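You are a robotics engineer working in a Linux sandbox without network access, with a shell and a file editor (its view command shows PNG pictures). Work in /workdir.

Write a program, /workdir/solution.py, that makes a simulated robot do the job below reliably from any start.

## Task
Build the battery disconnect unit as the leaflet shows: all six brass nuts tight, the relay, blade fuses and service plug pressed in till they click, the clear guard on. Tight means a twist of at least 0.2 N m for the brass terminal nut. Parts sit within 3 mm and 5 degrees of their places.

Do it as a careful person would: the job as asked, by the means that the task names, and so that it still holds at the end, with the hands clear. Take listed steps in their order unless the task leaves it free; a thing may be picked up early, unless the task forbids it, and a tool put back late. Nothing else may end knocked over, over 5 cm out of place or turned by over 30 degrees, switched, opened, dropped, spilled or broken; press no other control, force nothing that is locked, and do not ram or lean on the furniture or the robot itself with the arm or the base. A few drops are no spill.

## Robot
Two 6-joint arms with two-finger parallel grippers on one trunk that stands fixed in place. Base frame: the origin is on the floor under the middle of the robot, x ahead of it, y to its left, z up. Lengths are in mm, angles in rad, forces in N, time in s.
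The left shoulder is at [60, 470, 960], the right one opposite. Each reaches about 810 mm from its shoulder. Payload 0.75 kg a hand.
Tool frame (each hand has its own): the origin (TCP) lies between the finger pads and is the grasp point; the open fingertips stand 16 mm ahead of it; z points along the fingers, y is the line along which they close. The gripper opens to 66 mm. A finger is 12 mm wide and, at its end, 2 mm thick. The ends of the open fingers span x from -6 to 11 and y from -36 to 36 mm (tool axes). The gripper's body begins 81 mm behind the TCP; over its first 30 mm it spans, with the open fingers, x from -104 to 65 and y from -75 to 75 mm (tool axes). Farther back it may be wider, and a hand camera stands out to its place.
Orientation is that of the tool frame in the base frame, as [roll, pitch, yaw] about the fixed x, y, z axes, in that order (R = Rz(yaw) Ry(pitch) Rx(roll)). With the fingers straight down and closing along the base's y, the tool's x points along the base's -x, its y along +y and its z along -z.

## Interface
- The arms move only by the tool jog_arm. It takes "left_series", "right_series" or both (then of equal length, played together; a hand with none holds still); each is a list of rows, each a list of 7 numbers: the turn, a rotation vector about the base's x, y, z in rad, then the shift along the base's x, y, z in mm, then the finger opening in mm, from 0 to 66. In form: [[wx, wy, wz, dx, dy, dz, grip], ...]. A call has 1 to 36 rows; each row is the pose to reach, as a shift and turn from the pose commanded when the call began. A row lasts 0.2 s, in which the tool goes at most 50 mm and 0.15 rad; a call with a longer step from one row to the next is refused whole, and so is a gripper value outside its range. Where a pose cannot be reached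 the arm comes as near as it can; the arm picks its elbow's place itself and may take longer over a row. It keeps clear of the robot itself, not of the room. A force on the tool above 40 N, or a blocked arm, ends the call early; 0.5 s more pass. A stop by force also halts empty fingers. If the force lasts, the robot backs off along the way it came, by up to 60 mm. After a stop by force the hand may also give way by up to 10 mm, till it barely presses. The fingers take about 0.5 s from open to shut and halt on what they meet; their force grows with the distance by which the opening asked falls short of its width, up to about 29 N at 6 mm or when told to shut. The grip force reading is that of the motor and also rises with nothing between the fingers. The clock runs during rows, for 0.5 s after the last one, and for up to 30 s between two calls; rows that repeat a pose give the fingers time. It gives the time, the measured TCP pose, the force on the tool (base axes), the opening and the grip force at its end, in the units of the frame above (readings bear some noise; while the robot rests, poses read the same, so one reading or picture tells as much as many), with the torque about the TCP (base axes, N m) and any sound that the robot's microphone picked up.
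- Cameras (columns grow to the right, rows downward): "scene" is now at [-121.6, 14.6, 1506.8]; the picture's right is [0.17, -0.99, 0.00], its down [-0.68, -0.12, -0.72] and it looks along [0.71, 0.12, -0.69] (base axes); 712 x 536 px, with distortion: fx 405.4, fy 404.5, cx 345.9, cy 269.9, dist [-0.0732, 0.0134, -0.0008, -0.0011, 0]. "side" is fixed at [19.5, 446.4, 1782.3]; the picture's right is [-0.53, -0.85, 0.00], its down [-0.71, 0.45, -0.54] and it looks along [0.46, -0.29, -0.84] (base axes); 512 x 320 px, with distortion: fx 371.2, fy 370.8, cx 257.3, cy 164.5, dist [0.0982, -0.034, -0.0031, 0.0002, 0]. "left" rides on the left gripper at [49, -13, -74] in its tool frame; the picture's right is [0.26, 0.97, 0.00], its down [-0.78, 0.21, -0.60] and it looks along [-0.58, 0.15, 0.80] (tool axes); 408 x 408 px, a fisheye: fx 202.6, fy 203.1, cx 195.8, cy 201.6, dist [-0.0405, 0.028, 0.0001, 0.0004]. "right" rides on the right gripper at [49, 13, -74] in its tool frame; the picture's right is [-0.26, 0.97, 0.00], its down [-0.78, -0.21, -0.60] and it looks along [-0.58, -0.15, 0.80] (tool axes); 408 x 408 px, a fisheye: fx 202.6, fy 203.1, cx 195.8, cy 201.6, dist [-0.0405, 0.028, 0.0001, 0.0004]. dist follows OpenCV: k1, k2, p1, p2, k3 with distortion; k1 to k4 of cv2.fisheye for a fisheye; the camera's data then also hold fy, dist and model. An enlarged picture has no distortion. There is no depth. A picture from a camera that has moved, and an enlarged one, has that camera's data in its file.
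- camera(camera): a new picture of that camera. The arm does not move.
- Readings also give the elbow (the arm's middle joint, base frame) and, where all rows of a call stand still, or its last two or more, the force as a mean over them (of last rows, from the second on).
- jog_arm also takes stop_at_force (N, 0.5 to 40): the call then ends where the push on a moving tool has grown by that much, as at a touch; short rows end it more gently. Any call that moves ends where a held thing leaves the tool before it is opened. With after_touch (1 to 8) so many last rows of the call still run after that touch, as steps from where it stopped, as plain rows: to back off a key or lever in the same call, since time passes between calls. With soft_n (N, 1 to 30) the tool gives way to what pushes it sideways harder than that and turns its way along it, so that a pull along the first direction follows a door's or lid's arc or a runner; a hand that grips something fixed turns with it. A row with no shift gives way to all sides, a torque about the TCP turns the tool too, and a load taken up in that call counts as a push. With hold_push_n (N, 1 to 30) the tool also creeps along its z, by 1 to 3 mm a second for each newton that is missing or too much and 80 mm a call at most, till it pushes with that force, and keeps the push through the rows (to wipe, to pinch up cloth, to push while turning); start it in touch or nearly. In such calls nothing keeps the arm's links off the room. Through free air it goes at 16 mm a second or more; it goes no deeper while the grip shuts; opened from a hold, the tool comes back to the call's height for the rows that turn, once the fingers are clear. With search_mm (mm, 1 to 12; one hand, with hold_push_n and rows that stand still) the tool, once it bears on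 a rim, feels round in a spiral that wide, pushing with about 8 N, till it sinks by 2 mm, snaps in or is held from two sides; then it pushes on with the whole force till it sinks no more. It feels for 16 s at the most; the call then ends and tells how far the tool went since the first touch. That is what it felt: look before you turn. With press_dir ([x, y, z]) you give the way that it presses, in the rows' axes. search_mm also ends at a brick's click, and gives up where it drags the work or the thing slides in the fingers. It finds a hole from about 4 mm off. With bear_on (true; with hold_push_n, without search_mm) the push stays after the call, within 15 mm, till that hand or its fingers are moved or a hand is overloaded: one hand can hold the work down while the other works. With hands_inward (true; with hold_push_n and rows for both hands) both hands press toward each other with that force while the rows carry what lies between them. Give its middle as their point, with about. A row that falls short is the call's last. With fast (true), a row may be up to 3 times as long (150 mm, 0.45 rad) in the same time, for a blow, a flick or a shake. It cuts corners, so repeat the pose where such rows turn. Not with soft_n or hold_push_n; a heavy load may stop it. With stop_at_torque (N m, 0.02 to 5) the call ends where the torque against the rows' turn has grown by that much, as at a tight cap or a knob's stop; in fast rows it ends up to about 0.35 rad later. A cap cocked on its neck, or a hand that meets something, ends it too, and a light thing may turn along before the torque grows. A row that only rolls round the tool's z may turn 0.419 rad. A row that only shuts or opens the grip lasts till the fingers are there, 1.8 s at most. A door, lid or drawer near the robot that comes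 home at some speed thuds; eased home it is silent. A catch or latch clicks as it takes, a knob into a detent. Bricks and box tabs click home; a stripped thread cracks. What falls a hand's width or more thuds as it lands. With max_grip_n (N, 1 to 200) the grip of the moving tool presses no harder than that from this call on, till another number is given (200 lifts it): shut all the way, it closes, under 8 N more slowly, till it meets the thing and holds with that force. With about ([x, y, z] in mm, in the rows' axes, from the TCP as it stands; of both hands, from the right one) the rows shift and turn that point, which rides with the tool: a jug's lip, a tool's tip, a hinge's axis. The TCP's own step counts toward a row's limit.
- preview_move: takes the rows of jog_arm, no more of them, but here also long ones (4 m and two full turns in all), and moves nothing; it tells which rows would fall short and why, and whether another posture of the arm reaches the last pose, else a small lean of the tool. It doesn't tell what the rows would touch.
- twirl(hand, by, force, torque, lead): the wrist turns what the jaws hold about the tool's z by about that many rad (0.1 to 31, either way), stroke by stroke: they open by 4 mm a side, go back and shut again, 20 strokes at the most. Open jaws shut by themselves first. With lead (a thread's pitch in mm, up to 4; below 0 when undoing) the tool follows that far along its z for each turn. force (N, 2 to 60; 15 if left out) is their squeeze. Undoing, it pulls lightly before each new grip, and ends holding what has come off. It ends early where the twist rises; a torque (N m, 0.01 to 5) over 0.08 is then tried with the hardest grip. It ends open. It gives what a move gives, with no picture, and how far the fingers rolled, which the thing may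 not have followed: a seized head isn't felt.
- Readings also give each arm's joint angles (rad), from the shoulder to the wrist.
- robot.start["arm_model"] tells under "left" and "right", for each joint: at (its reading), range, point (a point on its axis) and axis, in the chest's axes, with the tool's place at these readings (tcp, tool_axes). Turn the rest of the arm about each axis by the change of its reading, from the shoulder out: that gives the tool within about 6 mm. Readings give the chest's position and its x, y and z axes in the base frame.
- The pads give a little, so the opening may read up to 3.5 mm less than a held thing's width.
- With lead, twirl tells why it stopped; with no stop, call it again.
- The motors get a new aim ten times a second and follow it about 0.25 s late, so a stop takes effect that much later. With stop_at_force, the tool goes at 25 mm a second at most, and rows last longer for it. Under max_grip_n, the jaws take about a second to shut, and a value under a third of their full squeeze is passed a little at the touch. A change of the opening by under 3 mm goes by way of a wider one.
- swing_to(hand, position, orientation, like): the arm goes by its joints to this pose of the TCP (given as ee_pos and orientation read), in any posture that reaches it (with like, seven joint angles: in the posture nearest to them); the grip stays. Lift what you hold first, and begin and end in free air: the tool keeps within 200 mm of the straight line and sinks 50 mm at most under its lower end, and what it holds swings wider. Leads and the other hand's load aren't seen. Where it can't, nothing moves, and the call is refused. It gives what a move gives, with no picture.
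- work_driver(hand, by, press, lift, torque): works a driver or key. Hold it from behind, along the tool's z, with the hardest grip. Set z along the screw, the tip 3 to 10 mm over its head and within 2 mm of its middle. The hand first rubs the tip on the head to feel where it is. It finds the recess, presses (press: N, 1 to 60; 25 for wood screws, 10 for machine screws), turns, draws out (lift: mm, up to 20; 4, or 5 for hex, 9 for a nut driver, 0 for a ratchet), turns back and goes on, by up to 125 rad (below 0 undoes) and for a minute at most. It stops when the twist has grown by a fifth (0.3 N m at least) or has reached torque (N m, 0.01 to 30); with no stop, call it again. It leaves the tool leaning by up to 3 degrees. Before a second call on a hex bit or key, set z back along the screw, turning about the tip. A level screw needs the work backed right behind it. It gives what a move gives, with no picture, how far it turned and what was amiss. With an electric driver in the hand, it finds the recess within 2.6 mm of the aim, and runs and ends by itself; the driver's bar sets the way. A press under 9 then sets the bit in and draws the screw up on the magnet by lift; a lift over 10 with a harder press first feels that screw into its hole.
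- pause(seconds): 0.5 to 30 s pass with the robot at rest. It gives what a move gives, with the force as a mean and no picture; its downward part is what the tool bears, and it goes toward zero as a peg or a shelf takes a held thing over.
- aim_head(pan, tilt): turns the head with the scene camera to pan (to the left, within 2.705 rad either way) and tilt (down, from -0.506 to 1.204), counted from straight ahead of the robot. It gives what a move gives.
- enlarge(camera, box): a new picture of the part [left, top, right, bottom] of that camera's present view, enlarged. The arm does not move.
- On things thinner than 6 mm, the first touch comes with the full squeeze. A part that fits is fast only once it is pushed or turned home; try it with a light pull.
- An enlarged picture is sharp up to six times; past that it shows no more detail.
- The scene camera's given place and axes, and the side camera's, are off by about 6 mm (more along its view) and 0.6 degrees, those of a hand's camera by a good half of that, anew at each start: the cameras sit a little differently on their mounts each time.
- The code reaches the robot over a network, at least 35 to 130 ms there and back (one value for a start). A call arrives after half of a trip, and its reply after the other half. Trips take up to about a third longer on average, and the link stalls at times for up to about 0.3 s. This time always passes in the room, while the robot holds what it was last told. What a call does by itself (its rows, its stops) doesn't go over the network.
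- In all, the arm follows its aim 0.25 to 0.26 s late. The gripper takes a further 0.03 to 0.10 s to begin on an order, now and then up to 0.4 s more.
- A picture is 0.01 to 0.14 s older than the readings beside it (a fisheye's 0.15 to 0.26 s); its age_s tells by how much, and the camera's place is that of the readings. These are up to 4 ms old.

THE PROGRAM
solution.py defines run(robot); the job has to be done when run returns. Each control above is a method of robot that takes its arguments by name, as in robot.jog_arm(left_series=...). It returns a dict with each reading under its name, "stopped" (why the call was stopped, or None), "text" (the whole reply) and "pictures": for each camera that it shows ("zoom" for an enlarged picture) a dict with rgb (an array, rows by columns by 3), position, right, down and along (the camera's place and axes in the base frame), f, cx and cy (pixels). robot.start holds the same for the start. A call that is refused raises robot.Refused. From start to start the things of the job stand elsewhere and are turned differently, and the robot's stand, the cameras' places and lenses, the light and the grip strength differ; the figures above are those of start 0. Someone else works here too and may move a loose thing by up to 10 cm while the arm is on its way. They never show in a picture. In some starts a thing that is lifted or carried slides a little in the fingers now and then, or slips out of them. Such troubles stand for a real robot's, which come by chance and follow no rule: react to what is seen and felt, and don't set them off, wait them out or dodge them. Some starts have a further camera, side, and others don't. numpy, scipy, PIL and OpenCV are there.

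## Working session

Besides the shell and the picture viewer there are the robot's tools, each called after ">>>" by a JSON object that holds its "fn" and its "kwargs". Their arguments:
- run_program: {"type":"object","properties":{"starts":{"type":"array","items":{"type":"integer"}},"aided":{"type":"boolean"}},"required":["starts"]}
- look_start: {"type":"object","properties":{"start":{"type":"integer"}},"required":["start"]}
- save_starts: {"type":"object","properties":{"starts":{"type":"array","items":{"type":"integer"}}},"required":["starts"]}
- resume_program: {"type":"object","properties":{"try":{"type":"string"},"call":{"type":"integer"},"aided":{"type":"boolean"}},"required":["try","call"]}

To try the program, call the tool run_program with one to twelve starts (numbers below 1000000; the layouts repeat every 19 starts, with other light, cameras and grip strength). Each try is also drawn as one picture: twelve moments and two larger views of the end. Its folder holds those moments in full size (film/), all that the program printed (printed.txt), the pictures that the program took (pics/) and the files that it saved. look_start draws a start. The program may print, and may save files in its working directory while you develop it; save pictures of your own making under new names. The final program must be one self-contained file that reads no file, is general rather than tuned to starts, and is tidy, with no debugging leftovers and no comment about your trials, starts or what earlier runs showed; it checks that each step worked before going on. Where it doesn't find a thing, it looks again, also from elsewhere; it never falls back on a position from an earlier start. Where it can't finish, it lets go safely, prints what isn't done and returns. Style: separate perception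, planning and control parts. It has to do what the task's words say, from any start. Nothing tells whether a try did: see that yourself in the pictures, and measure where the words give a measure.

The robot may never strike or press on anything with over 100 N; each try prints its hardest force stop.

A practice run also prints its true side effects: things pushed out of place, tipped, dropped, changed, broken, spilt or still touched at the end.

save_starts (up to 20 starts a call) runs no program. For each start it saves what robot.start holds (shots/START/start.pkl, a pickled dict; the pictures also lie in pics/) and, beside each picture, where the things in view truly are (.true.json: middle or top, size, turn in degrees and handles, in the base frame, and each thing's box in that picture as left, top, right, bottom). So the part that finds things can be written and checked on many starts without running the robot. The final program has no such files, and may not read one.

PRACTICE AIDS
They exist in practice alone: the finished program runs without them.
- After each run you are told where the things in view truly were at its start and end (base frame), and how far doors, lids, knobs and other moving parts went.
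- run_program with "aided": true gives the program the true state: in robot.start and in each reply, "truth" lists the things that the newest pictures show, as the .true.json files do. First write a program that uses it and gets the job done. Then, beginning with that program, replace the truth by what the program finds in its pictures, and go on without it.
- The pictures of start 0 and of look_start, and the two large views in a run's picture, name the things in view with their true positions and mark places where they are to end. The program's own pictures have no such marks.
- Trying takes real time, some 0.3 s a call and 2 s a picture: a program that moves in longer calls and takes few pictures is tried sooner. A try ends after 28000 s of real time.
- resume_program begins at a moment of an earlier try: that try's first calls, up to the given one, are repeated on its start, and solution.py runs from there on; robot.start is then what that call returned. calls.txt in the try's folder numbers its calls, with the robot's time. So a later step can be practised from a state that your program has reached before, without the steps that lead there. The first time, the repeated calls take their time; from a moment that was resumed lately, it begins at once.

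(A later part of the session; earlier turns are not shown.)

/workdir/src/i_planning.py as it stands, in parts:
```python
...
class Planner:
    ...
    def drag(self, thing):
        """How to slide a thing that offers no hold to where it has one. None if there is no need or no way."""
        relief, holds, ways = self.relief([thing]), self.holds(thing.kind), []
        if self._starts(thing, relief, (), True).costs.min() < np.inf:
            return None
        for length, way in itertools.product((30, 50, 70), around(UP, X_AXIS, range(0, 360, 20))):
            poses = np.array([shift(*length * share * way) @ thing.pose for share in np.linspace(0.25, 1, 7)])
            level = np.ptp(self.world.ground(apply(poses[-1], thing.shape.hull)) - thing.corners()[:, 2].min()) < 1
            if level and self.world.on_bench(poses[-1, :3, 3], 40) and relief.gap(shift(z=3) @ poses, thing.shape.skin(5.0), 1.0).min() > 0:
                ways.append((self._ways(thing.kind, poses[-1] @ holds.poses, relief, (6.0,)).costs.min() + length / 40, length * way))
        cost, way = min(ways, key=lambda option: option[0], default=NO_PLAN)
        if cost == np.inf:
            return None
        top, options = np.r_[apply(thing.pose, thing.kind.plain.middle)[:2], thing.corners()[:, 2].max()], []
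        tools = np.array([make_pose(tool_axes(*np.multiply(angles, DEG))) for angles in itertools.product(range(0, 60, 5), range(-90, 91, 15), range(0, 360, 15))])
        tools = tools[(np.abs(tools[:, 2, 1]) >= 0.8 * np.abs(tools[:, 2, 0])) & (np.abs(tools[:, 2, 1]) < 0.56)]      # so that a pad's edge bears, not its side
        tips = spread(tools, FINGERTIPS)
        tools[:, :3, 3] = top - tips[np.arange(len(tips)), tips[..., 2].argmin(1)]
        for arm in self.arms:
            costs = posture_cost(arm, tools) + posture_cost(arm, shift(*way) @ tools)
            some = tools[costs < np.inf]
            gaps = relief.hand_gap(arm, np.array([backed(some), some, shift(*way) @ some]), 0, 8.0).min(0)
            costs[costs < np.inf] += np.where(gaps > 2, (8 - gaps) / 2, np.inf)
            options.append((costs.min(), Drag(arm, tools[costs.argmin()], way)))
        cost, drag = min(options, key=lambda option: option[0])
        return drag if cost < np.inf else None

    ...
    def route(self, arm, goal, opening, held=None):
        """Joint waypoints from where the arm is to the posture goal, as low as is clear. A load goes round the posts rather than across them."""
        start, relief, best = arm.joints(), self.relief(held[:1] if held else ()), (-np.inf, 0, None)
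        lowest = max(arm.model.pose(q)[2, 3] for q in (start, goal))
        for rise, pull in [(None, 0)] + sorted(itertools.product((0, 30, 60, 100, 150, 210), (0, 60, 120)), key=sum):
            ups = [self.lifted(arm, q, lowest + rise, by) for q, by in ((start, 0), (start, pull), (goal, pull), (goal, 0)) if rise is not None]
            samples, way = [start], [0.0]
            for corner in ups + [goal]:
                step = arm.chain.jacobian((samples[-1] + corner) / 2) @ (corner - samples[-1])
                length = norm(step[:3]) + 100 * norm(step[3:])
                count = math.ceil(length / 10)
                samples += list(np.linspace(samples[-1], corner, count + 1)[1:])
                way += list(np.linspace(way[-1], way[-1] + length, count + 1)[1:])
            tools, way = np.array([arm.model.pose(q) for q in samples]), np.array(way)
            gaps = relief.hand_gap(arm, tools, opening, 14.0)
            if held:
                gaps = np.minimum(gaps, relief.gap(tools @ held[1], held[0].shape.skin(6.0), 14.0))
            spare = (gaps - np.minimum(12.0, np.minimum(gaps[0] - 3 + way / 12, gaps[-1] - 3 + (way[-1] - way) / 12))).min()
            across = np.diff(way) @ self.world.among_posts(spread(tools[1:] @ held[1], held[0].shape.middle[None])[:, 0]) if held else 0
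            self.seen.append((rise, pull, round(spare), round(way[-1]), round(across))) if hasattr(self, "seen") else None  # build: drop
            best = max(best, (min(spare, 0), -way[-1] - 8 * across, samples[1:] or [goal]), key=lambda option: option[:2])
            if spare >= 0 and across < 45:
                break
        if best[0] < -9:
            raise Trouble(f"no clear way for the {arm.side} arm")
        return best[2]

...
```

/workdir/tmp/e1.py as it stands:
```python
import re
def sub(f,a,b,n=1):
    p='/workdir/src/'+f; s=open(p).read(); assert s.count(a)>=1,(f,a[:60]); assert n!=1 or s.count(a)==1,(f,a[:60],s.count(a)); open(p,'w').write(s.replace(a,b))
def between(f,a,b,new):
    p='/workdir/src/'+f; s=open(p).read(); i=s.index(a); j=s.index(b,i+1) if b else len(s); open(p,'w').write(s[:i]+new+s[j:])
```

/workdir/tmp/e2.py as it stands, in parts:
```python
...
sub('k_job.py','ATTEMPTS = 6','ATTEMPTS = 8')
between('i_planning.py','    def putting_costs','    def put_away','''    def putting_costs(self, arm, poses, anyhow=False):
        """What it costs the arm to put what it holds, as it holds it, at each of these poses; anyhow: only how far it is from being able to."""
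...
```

>>> {"fn": "run_program", "kwargs": {"starts": [122,27,130,16]}}

```text
start 122: the program ran to its end; ended at 248 s after 109 calls; force stops 2, the hardest at 40 N; side effects: none; picture: runs/052_start122/film.png
truly, at the start (base frame, mm): disconnect unit chassis middle [577.0, 18.0, 778.0], turned -90.0 degrees; contactor middle [703.0, -212.0, 773.0], turned -90.0 degrees; contactor middle [768.0, -358.0, 770.0], turned -167.0 degrees; main fuse middle [558.0, -452.0, 753.0], turned -165.0 degrees; current sensor middle [628.0, -348.0, 768.0], turned -90.0 degrees; barrier plate middle [569.0, 330.0, 780.0], turned -90.0 degrees; precharge resistor middle [611.0, -208.0, 757.0], turned 141.0 degrees; clear touch guard middle [736.0, 348.0, 795.0], turned 169.0 degrees; brass terminal nut middle [406.0, 255.0, 748.0], turned 142.0 degrees; brass terminal nut middle [397.0, 132.0, 748.0], turned -120.0 degrees; brass terminal nut middle [522.0, 293.0, 756.0], turned 22.0 degrees; brass terminal nut middle [470.0, 194.0, 756.0], turned 19.0 degrees; brass terminal nut middle [424.0, 46.0, 748.0], turned -113.0 degrees; brass terminal nut middle [516.0, 484.0, 752.0], turned 7.0 degrees; precharge relay middle [510.0, -337.0, 766.0], turned 170.0 degrees; yellow blade fuse middle [465.0, -323.0, 752.0], turned -8.0 degrees
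truly, at the end (base frame, mm): disconnect unit chassis middle [577.0, 18.0, 778.0], turned -90.0 degrees; contactor middle [703.0, -212.0, 773.0], turned -90.0 degrees; contactor middle [616.0, -528.0, 765.0], turned -137.0 degrees; main fuse middle [558.0, -452.0, 753.0], turned -165.0 degrees; current sensor middle [628.0, -348.0, 768.0], turned -90.0 degrees; barrier plate middle [569.0, 330.0, 780.0], turned -90.0 degrees; precharge resistor middle [611.0, -208.0, 757.0], turned 141.0 degrees; clear touch guard middle [736.0, 348.0, 795.0], turned 169.0 degrees; brass terminal nut middle [406.0, 255.0, 748.0], turned 142.0 degrees; brass terminal nut middle [397.0, 132.0, 748.0], turned -120.0 degrees; brass terminal nut middle [522.0, 293.0, 756.0], turned 22.0 degrees; brass terminal nut middle [470.0, 194.0, 756.0], turned 19.0 degrees; brass terminal nut middle [424.0, 46.0, 748.0], turned -113.0 degrees; brass terminal nut middle [516.0, 484.0, 752.0], turned 7.0 degrees; precharge relay middle [511.0, -336.0, 766.0], turned 158.0 degrees; yellow blade fuse middle [465.0, -323.0, 752.0], turned -8.0 degrees

start 27: the program ran to its end; ended at 222 s after 117 calls; force stops 2, the hardest at 40 N; side effects: none; picture: runs/052_start27/film.png
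truly, at the start (base frame, mm): disconnect unit chassis middle [577.0, 18.0, 778.0], turned -90.0 degrees; contactor middle [703.0, -212.0, 773.0], turned -90.0 degrees; contactor middle [768.0, -358.0, 770.0], turned -167.0 degrees; main fuse middle [558.0, -452.0, 753.0], turned -165.0 degrees; current sensor middle [628.0, -348.0, 768.0], turned -90.0 degrees; barrier plate middle [569.0, 330.0, 780.0], turned -90.0 degrees; precharge resistor middle [611.0, -208.0, 757.0], turned 141.0 degrees; clear touch guard middle [736.0, 348.0, 795.0], turned 169.0 degrees; brass terminal nut middle [406.0, 255.0, 748.0], turned 142.0 degrees; brass terminal nut middle [397.0, 132.0, 748.0], turned -120.0 degrees; brass terminal nut middle [522.0, 293.0, 756.0], turned 22.0 degrees; brass terminal nut middle [470.0, 194.0, 756.0], turned 19.0 degrees; brass terminal nut middle [424.0, 46.0, 748.0], turned -113.0 degrees; brass terminal nut middle [516.0, 484.0, 752.0], turned 7.0 degrees; precharge relay middle [510.0, -337.0, 766.0], turned 170.0 degrees; yellow blade fuse middle [465.0, -323.0, 752.0], turned -8.0 degrees
truly, at the end (base frame, mm): disconnect unit chassis middle [577.0, 18.0, 778.0], turned -90.0 degrees; contactor middle [703.0, -212.0, 773.0], turned -90.0 degrees; contactor middle [629.0, -516.0, 765.0], turned -135.0 degrees; main fuse middle [558.0, -452.0, 753.0], turned -165.0 degrees; current sensor middle [628.0, -348.0, 768.0], turned -90.0 degrees; barrier plate middle [569.0, 330.0, 780.0], turned -90.0 degrees; precharge resistor middle [611.0, -208.0, 757.0], turned 141.0 degrees; clear touch guard middle [736.0, 348.0, 795.0], turned 169.0 degrees; brass terminal nut middle [406.0, 255.0, 748.0], turned 142.0 degrees; brass terminal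 nut middle [397.0, 132.0, 748.0], turned -120.0 degrees; brass terminal nut middle [522.0, 293.0, 756.0], turned 22.0 degrees; brass terminal nut middle [470.0, 194.0, 756.0], turned 19.0 degrees; brass terminal nut middle [424.0, 46.0, 748.0], turned -113.0 degrees; brass terminal nut middle [516.0, 484.0, 752.0], turned 7.0 degrees; precharge relay middle [511.0, -336.0, 766.0], turned 158.0 degrees; yellow blade fuse middle [465.0, -323.0, 752.0], turned -8.0 degrees

start 130: the program ran to its end; ended at 204 s after 120 calls; force stops 0; side effects: none; picture: runs/052_start130/film.png
truly, at the start (base frame, mm): disconnect unit chassis middle [503.0, 75.0, 778.0], turned -90.0 degrees; contactor middle [698.0, -263.0, 765.0], turned -35.0 degrees; contactor middle [368.0, -428.0, 765.0], turned 18.0 degrees; main fuse middle [574.0, -253.0, 761.0], turned 91.0 degrees; current sensor middle [528.0, -298.0, 768.0], turned -90.0 degrees; barrier plate middle [469.0, 380.0, 780.0], turned -90.0 degrees; precharge resistor middle [366.0, -189.0, 757.0], turned -45.0 degrees; clear touch guard middle [576.0, 380.0, 795.0], turned -90.0 degrees; brass terminal nut middle [353.0, 401.0, 756.0], turned -140.0 degrees; brass terminal nut middle [355.0, 191.0, 748.0], turned 30.0 degrees; brass terminal nut middle [391.0, 582.0, 748.0], turned 109.0 degrees; brass terminal nut middle [304.0, 308.0, 748.0], turned 46.0 degrees; brass terminal nut middle [426.0, 243.0, 756.0], turned 139.0 degrees; brass terminal nut middle [298.0, 154.0, 748.0], turned 46.0 degrees; precharge relay middle [561.0, -392.0, 758.0], turned 29.0 degrees; yellow blade fuse middle [403.0, -319.0, 759.0], turned 158.0 degrees
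truly, at the end (base frame, mm): disconnect unit chassis middle [503.0, 75.0, 778.0], turned -90.0 degrees; contactor middle [689.0, -423.0, 765.0], turned -44.0 degrees; contactor middle [368.0, -428.0, 765.0], turned 18.0 degrees; main fuse middle [574.0, -253.0, 761.0], turned 91.0 degrees; current sensor middle [528.0, -298.0, 768.0], turned -90.0 degrees; barrier plate middle [469.0, 380.0, 780.0], turned -90.0 degrees; precharge resistor middle [366.0, -189.0, 757.0], turned -45.0 degrees; clear touch guard middle [576.0, 380.0, 795.0], turned -90.0 degrees; brass terminal nut middle [353.0, 401.0, 756.0], turned -140.0 degrees; brass terminal nut middle [355.0, 191.0, 748.0], turned 30.0 degrees; brass terminal nut middle [391.0, 582.0, 748.0], turned 109.0 degrees; brass terminal nut middle [304.0, 308.0, 748.0], turned 46.0 degrees; brass terminal nut middle [426.0, 243.0, 756.0], turned 139.0 degrees; brass terminal nut middle [298.0, 154.0, 748.0], turned 46.0 degrees; precharge relay middle [561.0, -392.0, 758.0], turned 29.0 degrees; yellow blade fuse middle [403.0, -319.0, 759.0], turned 158.0 degrees

start 16: the program ran to its end; ended at 172 s after 107 calls; force stops 0; side effects: none; picture: runs/052_start16/film.png
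truly, at the start (base frame, mm): disconnect unit chassis middle [503.0, 75.0, 778.0], turned -90.0 degrees; contactor middle [698.0, -263.0, 765.0], turned -35.0 degrees; contactor middle [368.0, -428.0, 765.0], turned 18.0 degrees; main fuse middle [574.0, -253.0, 761.0], turned 91.0 degrees; current sensor middle [528.0, -298.0, 768.0], turned -90.0 degrees; barrier plate middle [469.0, 380.0, 780.0], turned -90.0 degrees; precharge resistor middle [366.0, -189.0, 757.0], turned -45.0 degrees; clear touch guard middle [576.0, 380.0, 795.0], turned -90.0 degrees; brass terminal nut middle [353.0, 401.0, 756.0], turned -140.0 degrees; brass terminal nut middle [355.0, 191.0, 748.0], turned 30.0 degrees; brass terminal nut middle [391.0, 582.0, 748.0], turned 109.0 degrees; brass terminal nut middle [304.0, 308.0, 748.0], turned 46.0 degrees; brass terminal nut middle [426.0, 243.0, 756.0], turned 139.0 degrees; brass terminal nut middle [298.0, 154.0, 748.0], turned 46.0 degrees; precharge relay middle [561.0, -392.0, 758.0], turned 29.0 degrees; yellow blade fuse middle [403.0, -319.0, 759.0], turned 158.0 degrees
truly, at the end (base frame, mm): disconnect unit chassis middle [503.0, 75.0, 778.0], turned -90.0 degrees; contactor middle [690.0, -424.0, 765.0], turned -44.0 degrees; contactor middle [368.0, -428.0, 765.0], turned 18.0 degrees; main fuse middle [574.0, -253.0, 761.0], turned 91.0 degrees; current sensor middle [528.0, -298.0, 768.0], turned -90.0 degrees; barrier plate middle [469.0, 380.0, 780.0], turned -90.0 degrees; precharge resistor middle [366.0, -189.0, 757.0], turned -45.0 degrees; clear touch guard middle [576.0, 380.0, 795.0], turned -90.0 degrees; brass terminal nut middle [353.0, 401.0, 756.0], turned -140.0 degrees; brass terminal nut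 middle [355.0, 191.0, 748.0], turned 30.0 degrees; brass terminal nut middle [391.0, 582.0, 748.0], turned 109.0 degrees; brass terminal nut middle [304.0, 308.0, 748.0], turned 46.0 degrees; brass terminal nut middle [426.0, 243.0, 756.0], turned 139.0 degrees; brass terminal nut middle [298.0, 154.0, 748.0], turned 46.0 degrees; precharge relay middle [561.0, -392.0, 758.0], turned 29.0 degrees; yellow blade fuse middle [403.0, -319.0, 759.0], turned 158.0 degrees
```

```bash
cd /workdir; for s in 122 27 130 16; do echo "## $s"; grep -v "^\s*$" runs/052_start$s/printed.txt | grep -v "chassis q\|shows" | cut -c1-220 | tail -32; done
```

```text
## 122
   miss glide travel [-1.53  0.2   3.82 -0.22 -0.31  0.06] q [ 0.95  0.13  2.15 -1.4   0.43 -0.52] dq [  4.82 -11.06   3.32   2.82   6.04  -1.06] way [ 1.  1.  1. -1. -1.  1.] F [ 3.9 -6.3  3.3]
[45 72s c21 f0] calibrated 9 [0.25 0.26 0.22 0.69 0.3  0.34 0.19 0.49 0.16]
[73 119s c24 f0] calibrated 9 [0.34 0.17 0.2  0.41 0.19 0.38 0.21 0.16 0.38]
first [ 0.09  1.05  1.03  0.95  0.25 -0.85]
next [ 0.24  1.05  1.04 -1.09  0.27  1.66]
next [ 0.09  1.05  1.03  0.95  0.25 -0.85]
next [ 0.24  1.05  1.04 -1.09  0.27  1.66]
[76 133s c29 f1] take contactor right off 2.4 0.7 tilt 54 up 0.0
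   at grasp [ 0.37 -1.49  0.91 -0.09 -0.14 -0.22] width 46.1 41.4 24.9
[79 140s c29 f1] test lift 14.73 [-2.48 -0.79  1.31] [ 25.4   8.4 -23.8]
[80 144s c29 f1] drawn [-19.15  -2.74   5.59] [ 20.    5.4 -15.7]
[81 146s c29 f1] test lift 14.26 [-1.12  1.35 10.59] [ 18.5   5.1 -18.1]
   ! 82 jog_arm None stopped in row 5 (right hand): the force on the tool passed its limit at 40 N (the readings are from after the stop); the commanded pose is now the measured one
   miss glide back_off [-3.01 -2.25 -2.58  0.03  0.62 -0.44] q [ 0.25  0.89  1.17 -1.06  0.28  1.63] dq [-1.18 -4.81 12.81  5.55  4.89  0.45] way [ 1. -1. -1. -1. -1. -1.] F [ 15.3   5.1 -14.1]
   held q 0.64 [ -0.6  -10.72   4.4   -7.56   4.87 -18.99]
   ! 87 jog_arm None stopped in row 5 (right hand): the force on the tool passed its limit at 40 N (the readings are from after the stop); the commanded pose is now the measured one
   held q 0.58 [ 0.1   0.15 -0.51 -0.25  0.1  -0.23]
   miss glide back_off [ 1.81 -1.94  6.56 -0.02 -0.87  0.03] q [-0.46  0.82  1.86  1.9   1.03 -2.39] dq [-3.42 -9.55 -2.99 -1.25  7.41  1.6 ] way [-1. -1.  1. -1.  1. -1.] F [ 12.1  -3.5 -15.2]
   left q 0.51 [ -9.23 -10.63   0.54  -1.31   0.2  -13.6 ]
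[106 240s c30 f4] carried [ 760.99 -355.24  774.51] [ 614.68 -523.7   771.42]
   miss glide back_off [ 0.74 -0.68  3.46 -0.02 -0.24  0.02] q [-0.56  0.76  1.96  1.83  1.08 -2.42] dq [-0.92 -7.37 -0.53 -2.56  1.07  5.  ] way [-1. -1.  1. -1.  1. -1.] F [  9.6  -4.4 -12.9]
## 27
[51 72s c22 f0] calibrated 9 [0.48 0.57 0.29 0.18 0.21 0.64 0.06 0.18 0.35]
[79 118s c26 f0] calibrated 9 [0.53 0.6  0.37 0.26 0.24 0.23 0.36 0.26 0.35]
first [ 0.09  1.05  1.03  0.96  0.25 -0.85]
[85 128s c28 f2] take contactor right off 2.6 0.6 tilt 53 up 0.0
   at grasp [-0.12  0.44 -0.87 -0.11  0.13  0.05] width 42.9 41.4 32.6
[88 136s c28 f2] test lift 14.71 [-2.87 -0.18  3.66] [ 25.6  -0.1 -23.5]
[89 140s c28 f2] drawn [-17.92  -4.02   8.2 ] [ 20.3   0.  -16. ]
[90 142s c28 f2] test lift 14.24 [-2.18 -0.9   9.17] [ 12.8   0.6 -17. ]
   ! 91 jog_arm None stopped in row 5 (right hand): the force on the tool passed its limit at 40 N (the readings are from after the stop); the commanded pose is now the measured one
   miss glide back_off [ 0.41  2.42  3.67  0.1  -0.27  0.35] q [ 0.09  0.88  1.19  0.93  0.26 -0.83] dq [ 2.46 -4.23 -2.43  1.5   4.16 -2.22] way [-1. -1.  1.  1. -1.  1.] F [ 19.9   1.4 -15. ]
   held q 0.62 [ 1.02 -3.33  2.52  6.11  0.84 -2.7 ]
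   ! 97 jog_arm None stopped in row 5 (right hand): the force on the tool passed its limit at 40 N (the readings are from after the stop); the commanded pose is now the measured one
   held q 0.58 [-0.18 -0.03 -0.1   0.22 -0.63 -0.4 ]
   miss glide back_off [ 1.14 -1.65  3.65 -0.08 -0.12 -0.03] q [-0.5   0.9   1.51  1.41  1.13 -2.25] dq [-1.88 -5.59 -4.69 -4.21  1.9   8.19] way [-1. -1.  1. -1.  1. -1.] F [ 14.   -5.4 -12.4]
   left q 0.56 [ 0.85  0.25  0.13 -0.01 -0.13  0.34]
[114 216s c29 f5] carried [ 768.52 -349.75  766.71] [ 632.64 -507.87  762.6 ]
   miss glide back_off [ 0.93 -0.36  3.47  0.24 -0.5  -0.2 ] q [-0.58  0.85  1.55  1.33  1.18 -2.25] dq [-0.82 -4.71  1.63  8.59  3.79 -2.98] way [-1. -1.  1. -1.  1.  1.] F [ 13.3  -6.9 -11.4]
## 130
[52 76s c21 f0] calibrated 9 [1.2  0.28 0.8  0.29 0.81 0.45 0.19 0.59 0.4 ]
[80 127s c24 f0] calibrated 9 [0.55 0.49 0.17 0.49 0.35 1.07 0.47 0.57 0.27]
[83 138s c26 f1] take contactor right off 3.0 0.7 tilt 54 up 0.0
   at grasp [-0.63  0.41 -0.29  0.41  0.06 -0.12] width 41.6 41.4 22.3
[86 144s c26 f1] test lift 14.24 [ 0.44 -0.32 12.52] [ 22.5  11.5 -16.3]
   held q 0.53 [ 0.3  -0.45 -1.4   0.19 -0.01 -0.2 ]
   held q 0.53 [-0.12  0.02 -0.21 -0.07 -0.2  -0.07]
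   miss glide set_down [-2.16 -1.02 -3.32 -0.04  0.28 -0.03] q [ 0.23  0.88  1.39 -1.39  0.55  1.85] dq [-0.91  1.7   8.07 -7.54 -1.27  9.  ] way [ 1.  1. -1. -1. -1.  1.] F [-16.3  -2.3   7.4]
   left q 0.48 [ 1.13 -0.27 -1.62  0.59 -1.01  0.06]
   miss glide travel [ 1.81 -1.47 -1.97  0.21  0.29  0.04] q [-0.59 -0.36  2.06 -0.    1.43 -0.59] dq [-1.18 12.97 -4.23  0.23 -2.6  -1.81] way [-1. -1.  1.  1.  1. -1.] F [11.5 -6.3  3. ]
[99 167s c28 f5] drag green blade fuse right [ -5.21 -29.54   0.  ] tilt 45 [ 0.37  1.13  0.88  0.7   0.48 -0.17]
   pressed [ 1.35  0.49 -0.65] [ 1.2  0.7 11.1]
   dragged [ -6.54 -31.66  -7.2 ] [20.5 10.5 -4.5]
   left q 0.12 [ 5.72  4.43  1.5  -3.16 -0.84 -4.96]
[108 179s c28 f7] drawn [ 677.3  -150.79  747.49] [ 677.46 -165.08  759.17]
6.436422748900634 True
[110 184s c29 f8] take green blade fuse right off 0.7 2.7 tilt 52 up 1.5
   at grasp [0.39 1.15 0.31 0.2  0.21 0.15] width 8.2 7.2 21.5
   held q 0.52 [-0.65  0.25  1.4   0.52  1.62 -0.36]
   miss glide travel [-3.95  1.78 -0.67  0.38  0.13  0.01] q [-0.58 -0.33  2.05 -0.    1.42 -0.58] dq [ -6.03 -10.45  10.94   4.46   4.8   -7.09] way [-1. -1.  1.  1.  1. -1.] F [11.3 -5.9  3.4]
## 16
[51 69s c21 f0] calibrated 9 [0.49 0.36 0.29 0.48 0.34 0.54 0.52 0.46 0.38]
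   miss glide travel [ 0.6  -2.02 -3.53 -0.45  0.01 -0.17] q [ 1.22  0.65  1.13 -0.22  0.88  0.97] dq [-0.97  1.62  7.21 -4.29 -0.64  3.51] way [ 1. -1. -1.  1. -1.  1.] F [ 5.8 14.  -3.6]
[79 117s c25 f0] calibrated 9 [0.31 0.16 0.27 0.22 0.35 0.23 0.21 0.2  0.36]
[82 129s c27 f1] take contactor right off 0.8 0.4 tilt 53 up 0.0
   at grasp [-0.11 -0.58 -0.36  0.3   0.16 -0.32] width 41.7 41.4 33.0
[85 136s c27 f1] test lift 14.19 [-0.43 -0.49 12.43] [ 21.   11.2 -15.7]
   held q 0.52 [-0.49 -0.45  0.86  0.66 -0.47  0.51]
   held q 0.52 [-0.09  0.15 -0.12 -0.31 -0.13 -0.21]
   left q 0.54 [-0.37  0.65 -0.78  0.25 -0.1   0.72]
[98 159s c29 f5] drag green blade fuse right [-15.   -25.98   0.  ] tilt 45 [ 0.37  1.13  0.88  0.7   0.48 -0.17]
   pressed [-0.15  1.29 -0.97] [-16.1  -5.7  15.1]
   dragged [-16.8  -31.    -7.69] [22.6  9.4 -4.7]
   left q 0.10 [-1.66  0.3  -2.23  0.47 -5.77  0.38]
Traceback (most recent call last):
  File "solution.py", line 30, in run
    far(w,n) if n%19==8 else green(w,n)
                             ~~~~~^^^^^
  File "solution.py", line 23, in green
    w.make_way(); p=t.middle(); w.draw_out(t); w.say('drawn',p,t.middle())
                                ~~~~~~~~~~^^^
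  File "/workdir/src/j_skills.py", line 174, in draw_out
    raise Lost(thing, "did not follow the fingers")
g_control.Lost: the green blade fuse did not follow the fingers
```

```bash
cd /workdir; ls runs/052_start16/ runs/052_start16/pics | tail -30; ls runs/052_start130/ runs/052_start130/pics | tail -32; cat tmp/cat.py; grep -n "^==\|pressed" runs/051_start*/printed.txt | cut -c1-200
```

```text
088_zoom.json
088_zoom.png
090_right.json
090_right.png
091_zoom.json
091_zoom.png
094_right.json
094_right.png
095_zoom.json
095_zoom.png
099_zoom.json
099_zoom.png
105_zoom.json
105_zoom.png
108_zoom.json
108_zoom.png
112_zoom.json
112_zoom.png
116_zoom.json
116_zoom.png
117_zoom.json
117_zoom.png
126_zoom.json
126_zoom.png
127_zoom.json
127_zoom.png
128_zoom.json
128_zoom.png
129_zoom.json
129_zoom.png
090_right.json
090_right.png
091_zoom.json
091_zoom.png
094_right.json
094_right.png
095_zoom.json
095_zoom.png
099_zoom.json
099_zoom.png
105_zoom.json
105_zoom.png
107_zoom.json
107_zoom.png
112_zoom.json
112_zoom.png
116_zoom.json
116_zoom.png
117_zoom.json
117_zoom.png
125_zoom.json
125_zoom.png
126_zoom.json
126_zoom.png
127_zoom.json
127_zoom.png
128_zoom.json
128_zoom.png
130_zoom.json
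130_zoom.png
135_zoom.json
135_zoom.png
# stack debugging pictures: cat.py WIDTH files...
import sys,cv2,numpy as np
W=int(sys.argv[1]); rows=[[]]; x=0
for f in sys.argv[2:]:
    im=cv2.imread(f)
    if im.shape[1]>W: im=cv2.resize(im,(W,im.shape[0]*W//im.shape[1]),interpolation=cv2.INTER_AREA)
    if x+im.shape[1]>W: rows.append([]); x=0
    rows[-1].append(im); x+=im.shape[1]
out=[]
for r in rows:
    h=max(i.shape[0] for i in r); a=np.zeros((h,W,3),np.uint8); x=0
    for i in r: a[:i.shape[0],x:x+i.shape[1]]=i; x+=i.shape[1]
    out.append(a)
cv2.imwrite('/workdir/tmp/a.png',np.vstack(out))
runs/051_start35/printed.txt:10:== 40 205 7 0 x 226.1 y_z -0.27 [ 0.46  1.12  0.85  0.05  0.47 -0.49] slack 0.10 gap -7.9
runs/051_start35/printed.txt:11:== 40 180 7 0 x 226.1 y_z 0.00 [ 0.46  1.12  0.85  0.05  0.47 -0.06] slack 0.10 gap -12.3
runs/051_start35/printed.txt:12:== 50 180 7 0 x 226.1 y_z 0.00 [ 0.46  1.06  1.07  0.07  0.14 -0.07] slack -0.08 gap 0.7
runs/051_start35/printed.txt:13:== 40 155 7 0 x 226.1 y_z 0.27 [0.45 1.12 0.85 0.06 0.47 0.37] slack 0.10 gap 3.9
runs/051_start35/printed.txt:14:   pressed [-0.31  0.57 -0.69] gone [  1.61 -16.29   0.38] thing [ -0.86 -20.38   0.01  -0.23   1.95  -1.13] q 0.50
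runs/051_start35/printed.txt:15:== 50 205 7 0 x 245.7 y_z -0.32 [ 0.44  1.03  1.13  0.06  0.1  -0.5 ] slack -0.12 gap -4.0
runs/051_start35/printed.txt:16:== 50 155 7 0 x 245.7 y_z 0.32 [0.43 1.03 1.13 0.13 0.1  0.3 ] slack -0.12 gap 4.0
runs/051_start35/printed.txt:17:== 45 180 3 0 x 245.7 y_z 0.00 [ 0.43  1.05  1.04  0.05  0.26 -0.06] slack 0.04 gap 1.0
runs/051_start35/printed.txt:19:   pressed [0.27 0.01 0.11] gone [  1.45 -15.36  -0.02] thing [-0.17  0.46  0.35  0.01 -0.49  0.08] q 0.45
runs/051_start35/printed.txt:20:== 45 180 12 0 x 245.2 y_z 0.00 [ 0.44  1.05  1.04  0.05  0.26 -0.06] slack 0.04 gap 3.6
runs/051_start35/printed.txt:21:   pressed [ 1.06 -0.76 -0.85] gone [  0.09 -22.89  -6.78] thing [ 0.05 -0.13  0.22  0.02 -0.1   0.01] q 0.44
runs/051_start35/printed.txt:22:== 45 180 7 10 x 245.3 y_z 0.00 [ 0.44  1.05  1.04  0.05  0.26 -0.06] slack 0.04 gap 3.8
runs/051_start35/printed.txt:23:   pressed [ 0.2  -0.41 -0.63] gone [  2.57 -21.45  -0.  ] thing [ 0.08  0.53 -0.07 -0.19  0.28 -0.01] q 0.44
runs/051_start35/printed.txt:24:== 42 0 7 0 x 244.8 y_z 0.00 [0.43 1.06 1.01 0.06 0.34 3.07] slack -0.04 gap -25.0
runs/051_start35/printed.txt:25:== 42 90 7 0 x 244.8 y_z 0.67 [0.42 1.06 1.01 0.09 0.34 1.46] slack 0.12 gap -4.0
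runs/051_start35/printed.txt:26:== 42 230 7 0 x 244.8 y_z -0.51 [ 0.44  1.07  0.99  0.04  0.36 -0.91] slack 0.14 gap 7.4
runs/051_start35/printed.txt:28:   pressed [-0.47  1.02 -1.22] gone [  0.89 -17.53   0.29] thing [ -1.12 -20.46  -0.26  -0.06   0.05  -1.  ] q 0.44
runs/051_start35/printed.txt:29:== 42 130 7 0 x 265.0 y_z 0.51 [0.4  1.03 1.06 0.08 0.32 0.78] slack 0.10 gap 4.0
runs/051_start35/printed.txt:30:   pressed [-0.99  1.35 -0.93] gone [  1.78 -17.1    0.16] thing [ -0.07 -19.26  -0.2   -0.38   1.49  -1.53] q 0.52
runs/051_start35/printed.txt:31:== 58 180 7 0 x 283.8 y_z 0.00 [ 0.39  0.99  1.34  3.17  0.2  -3.18] slack -0.97 gap -25.2
```

```bash
cd /workdir; python3 - <<'EOF'
import cv2,numpy as np
rows=[]
for d,ns in (('052_start16',(112,116,117,126,127,128,129)),('052_start130',(112,116,117,125,126,127,128))):
    ims=[cv2.resize(cv2.imread(f'runs/{d}/pics/{n:03d}_zoom.png'),(300,300)) for n in ns[1:]]
    rows.append(np.hstack(ims))
cv2.imwrite('tmp/a.png',np.vstack(rows))
EOF
```

```text
(no output)
```

View /workdir/tmp/a.png

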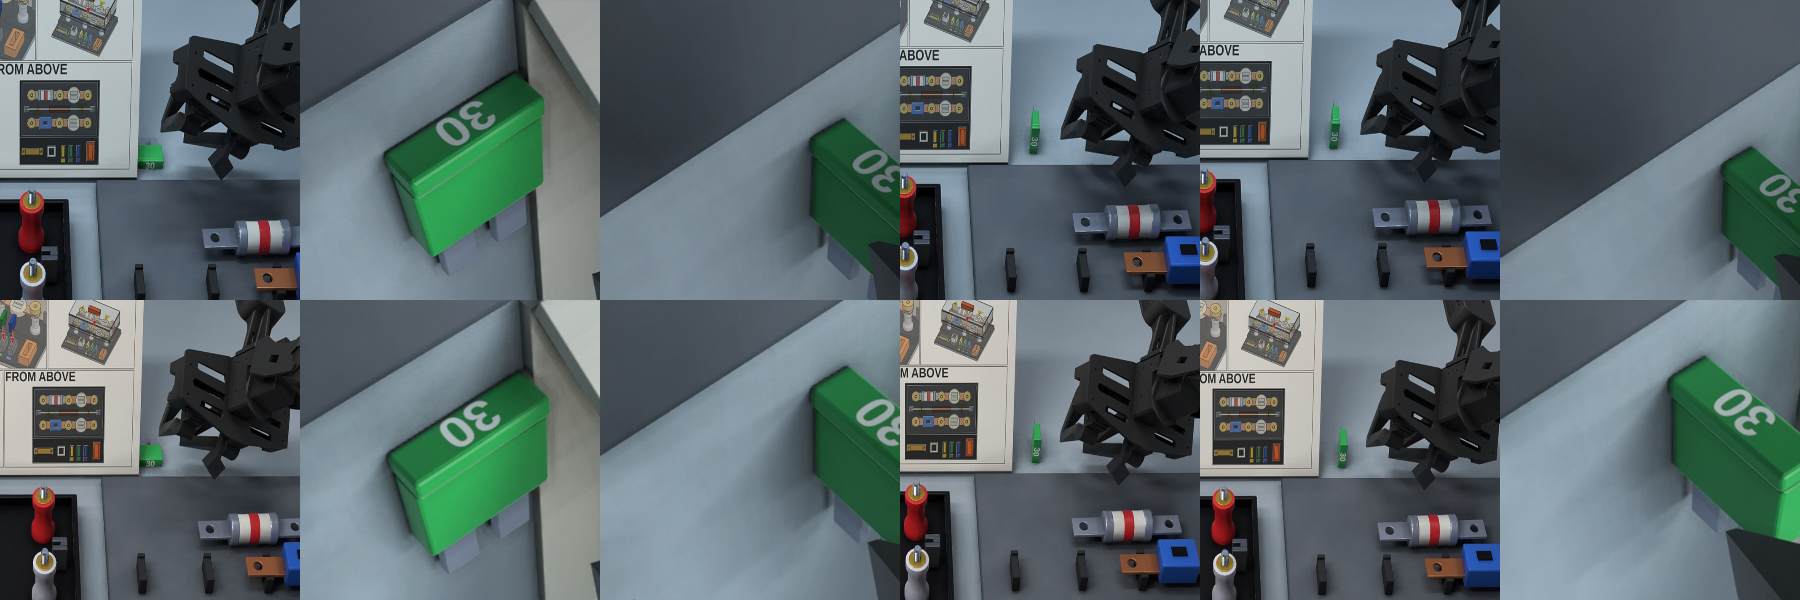

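```bash
cd /workdir; python3 - <<'EOF'
import sys; sys.path.insert(0,'/workdir/tmp')
from e1 import *
sub('i_planning.py','''            self.seen.append((rise, pull, round(spare), round(way[-1]), round(across))) if hasattr(self, "seen") else None  # build: drop
''','')
sub('j_skills.py','"did not follow the fingers"','"is not where the fingers left it"')
sub('i_planning.py',"      # so that a pad's edge bears, not its side","      # one finger lower than the other")
EOF
python3 dev/build.py; python3 -m pyflakes solution.py 2>/dev/null | head; cp solution.py old/solution_053.py; cp -r src old/src_053; ./py -c "import importlib.util as u; s=u.spec_from_file_location('s','/workdir/solution.py'); m=u.module_from_spec(s); s.loader.exec_module(m); print('ok')"; df -h /workdir | tail -1; rm -rf runs/05[012]_start*/pics
```

```text
never used: []
suspect: []
/workdir/solution.py 2952 lines, longest 172
ok
/dev/vda        252G  6.0G   76G   8% /
```

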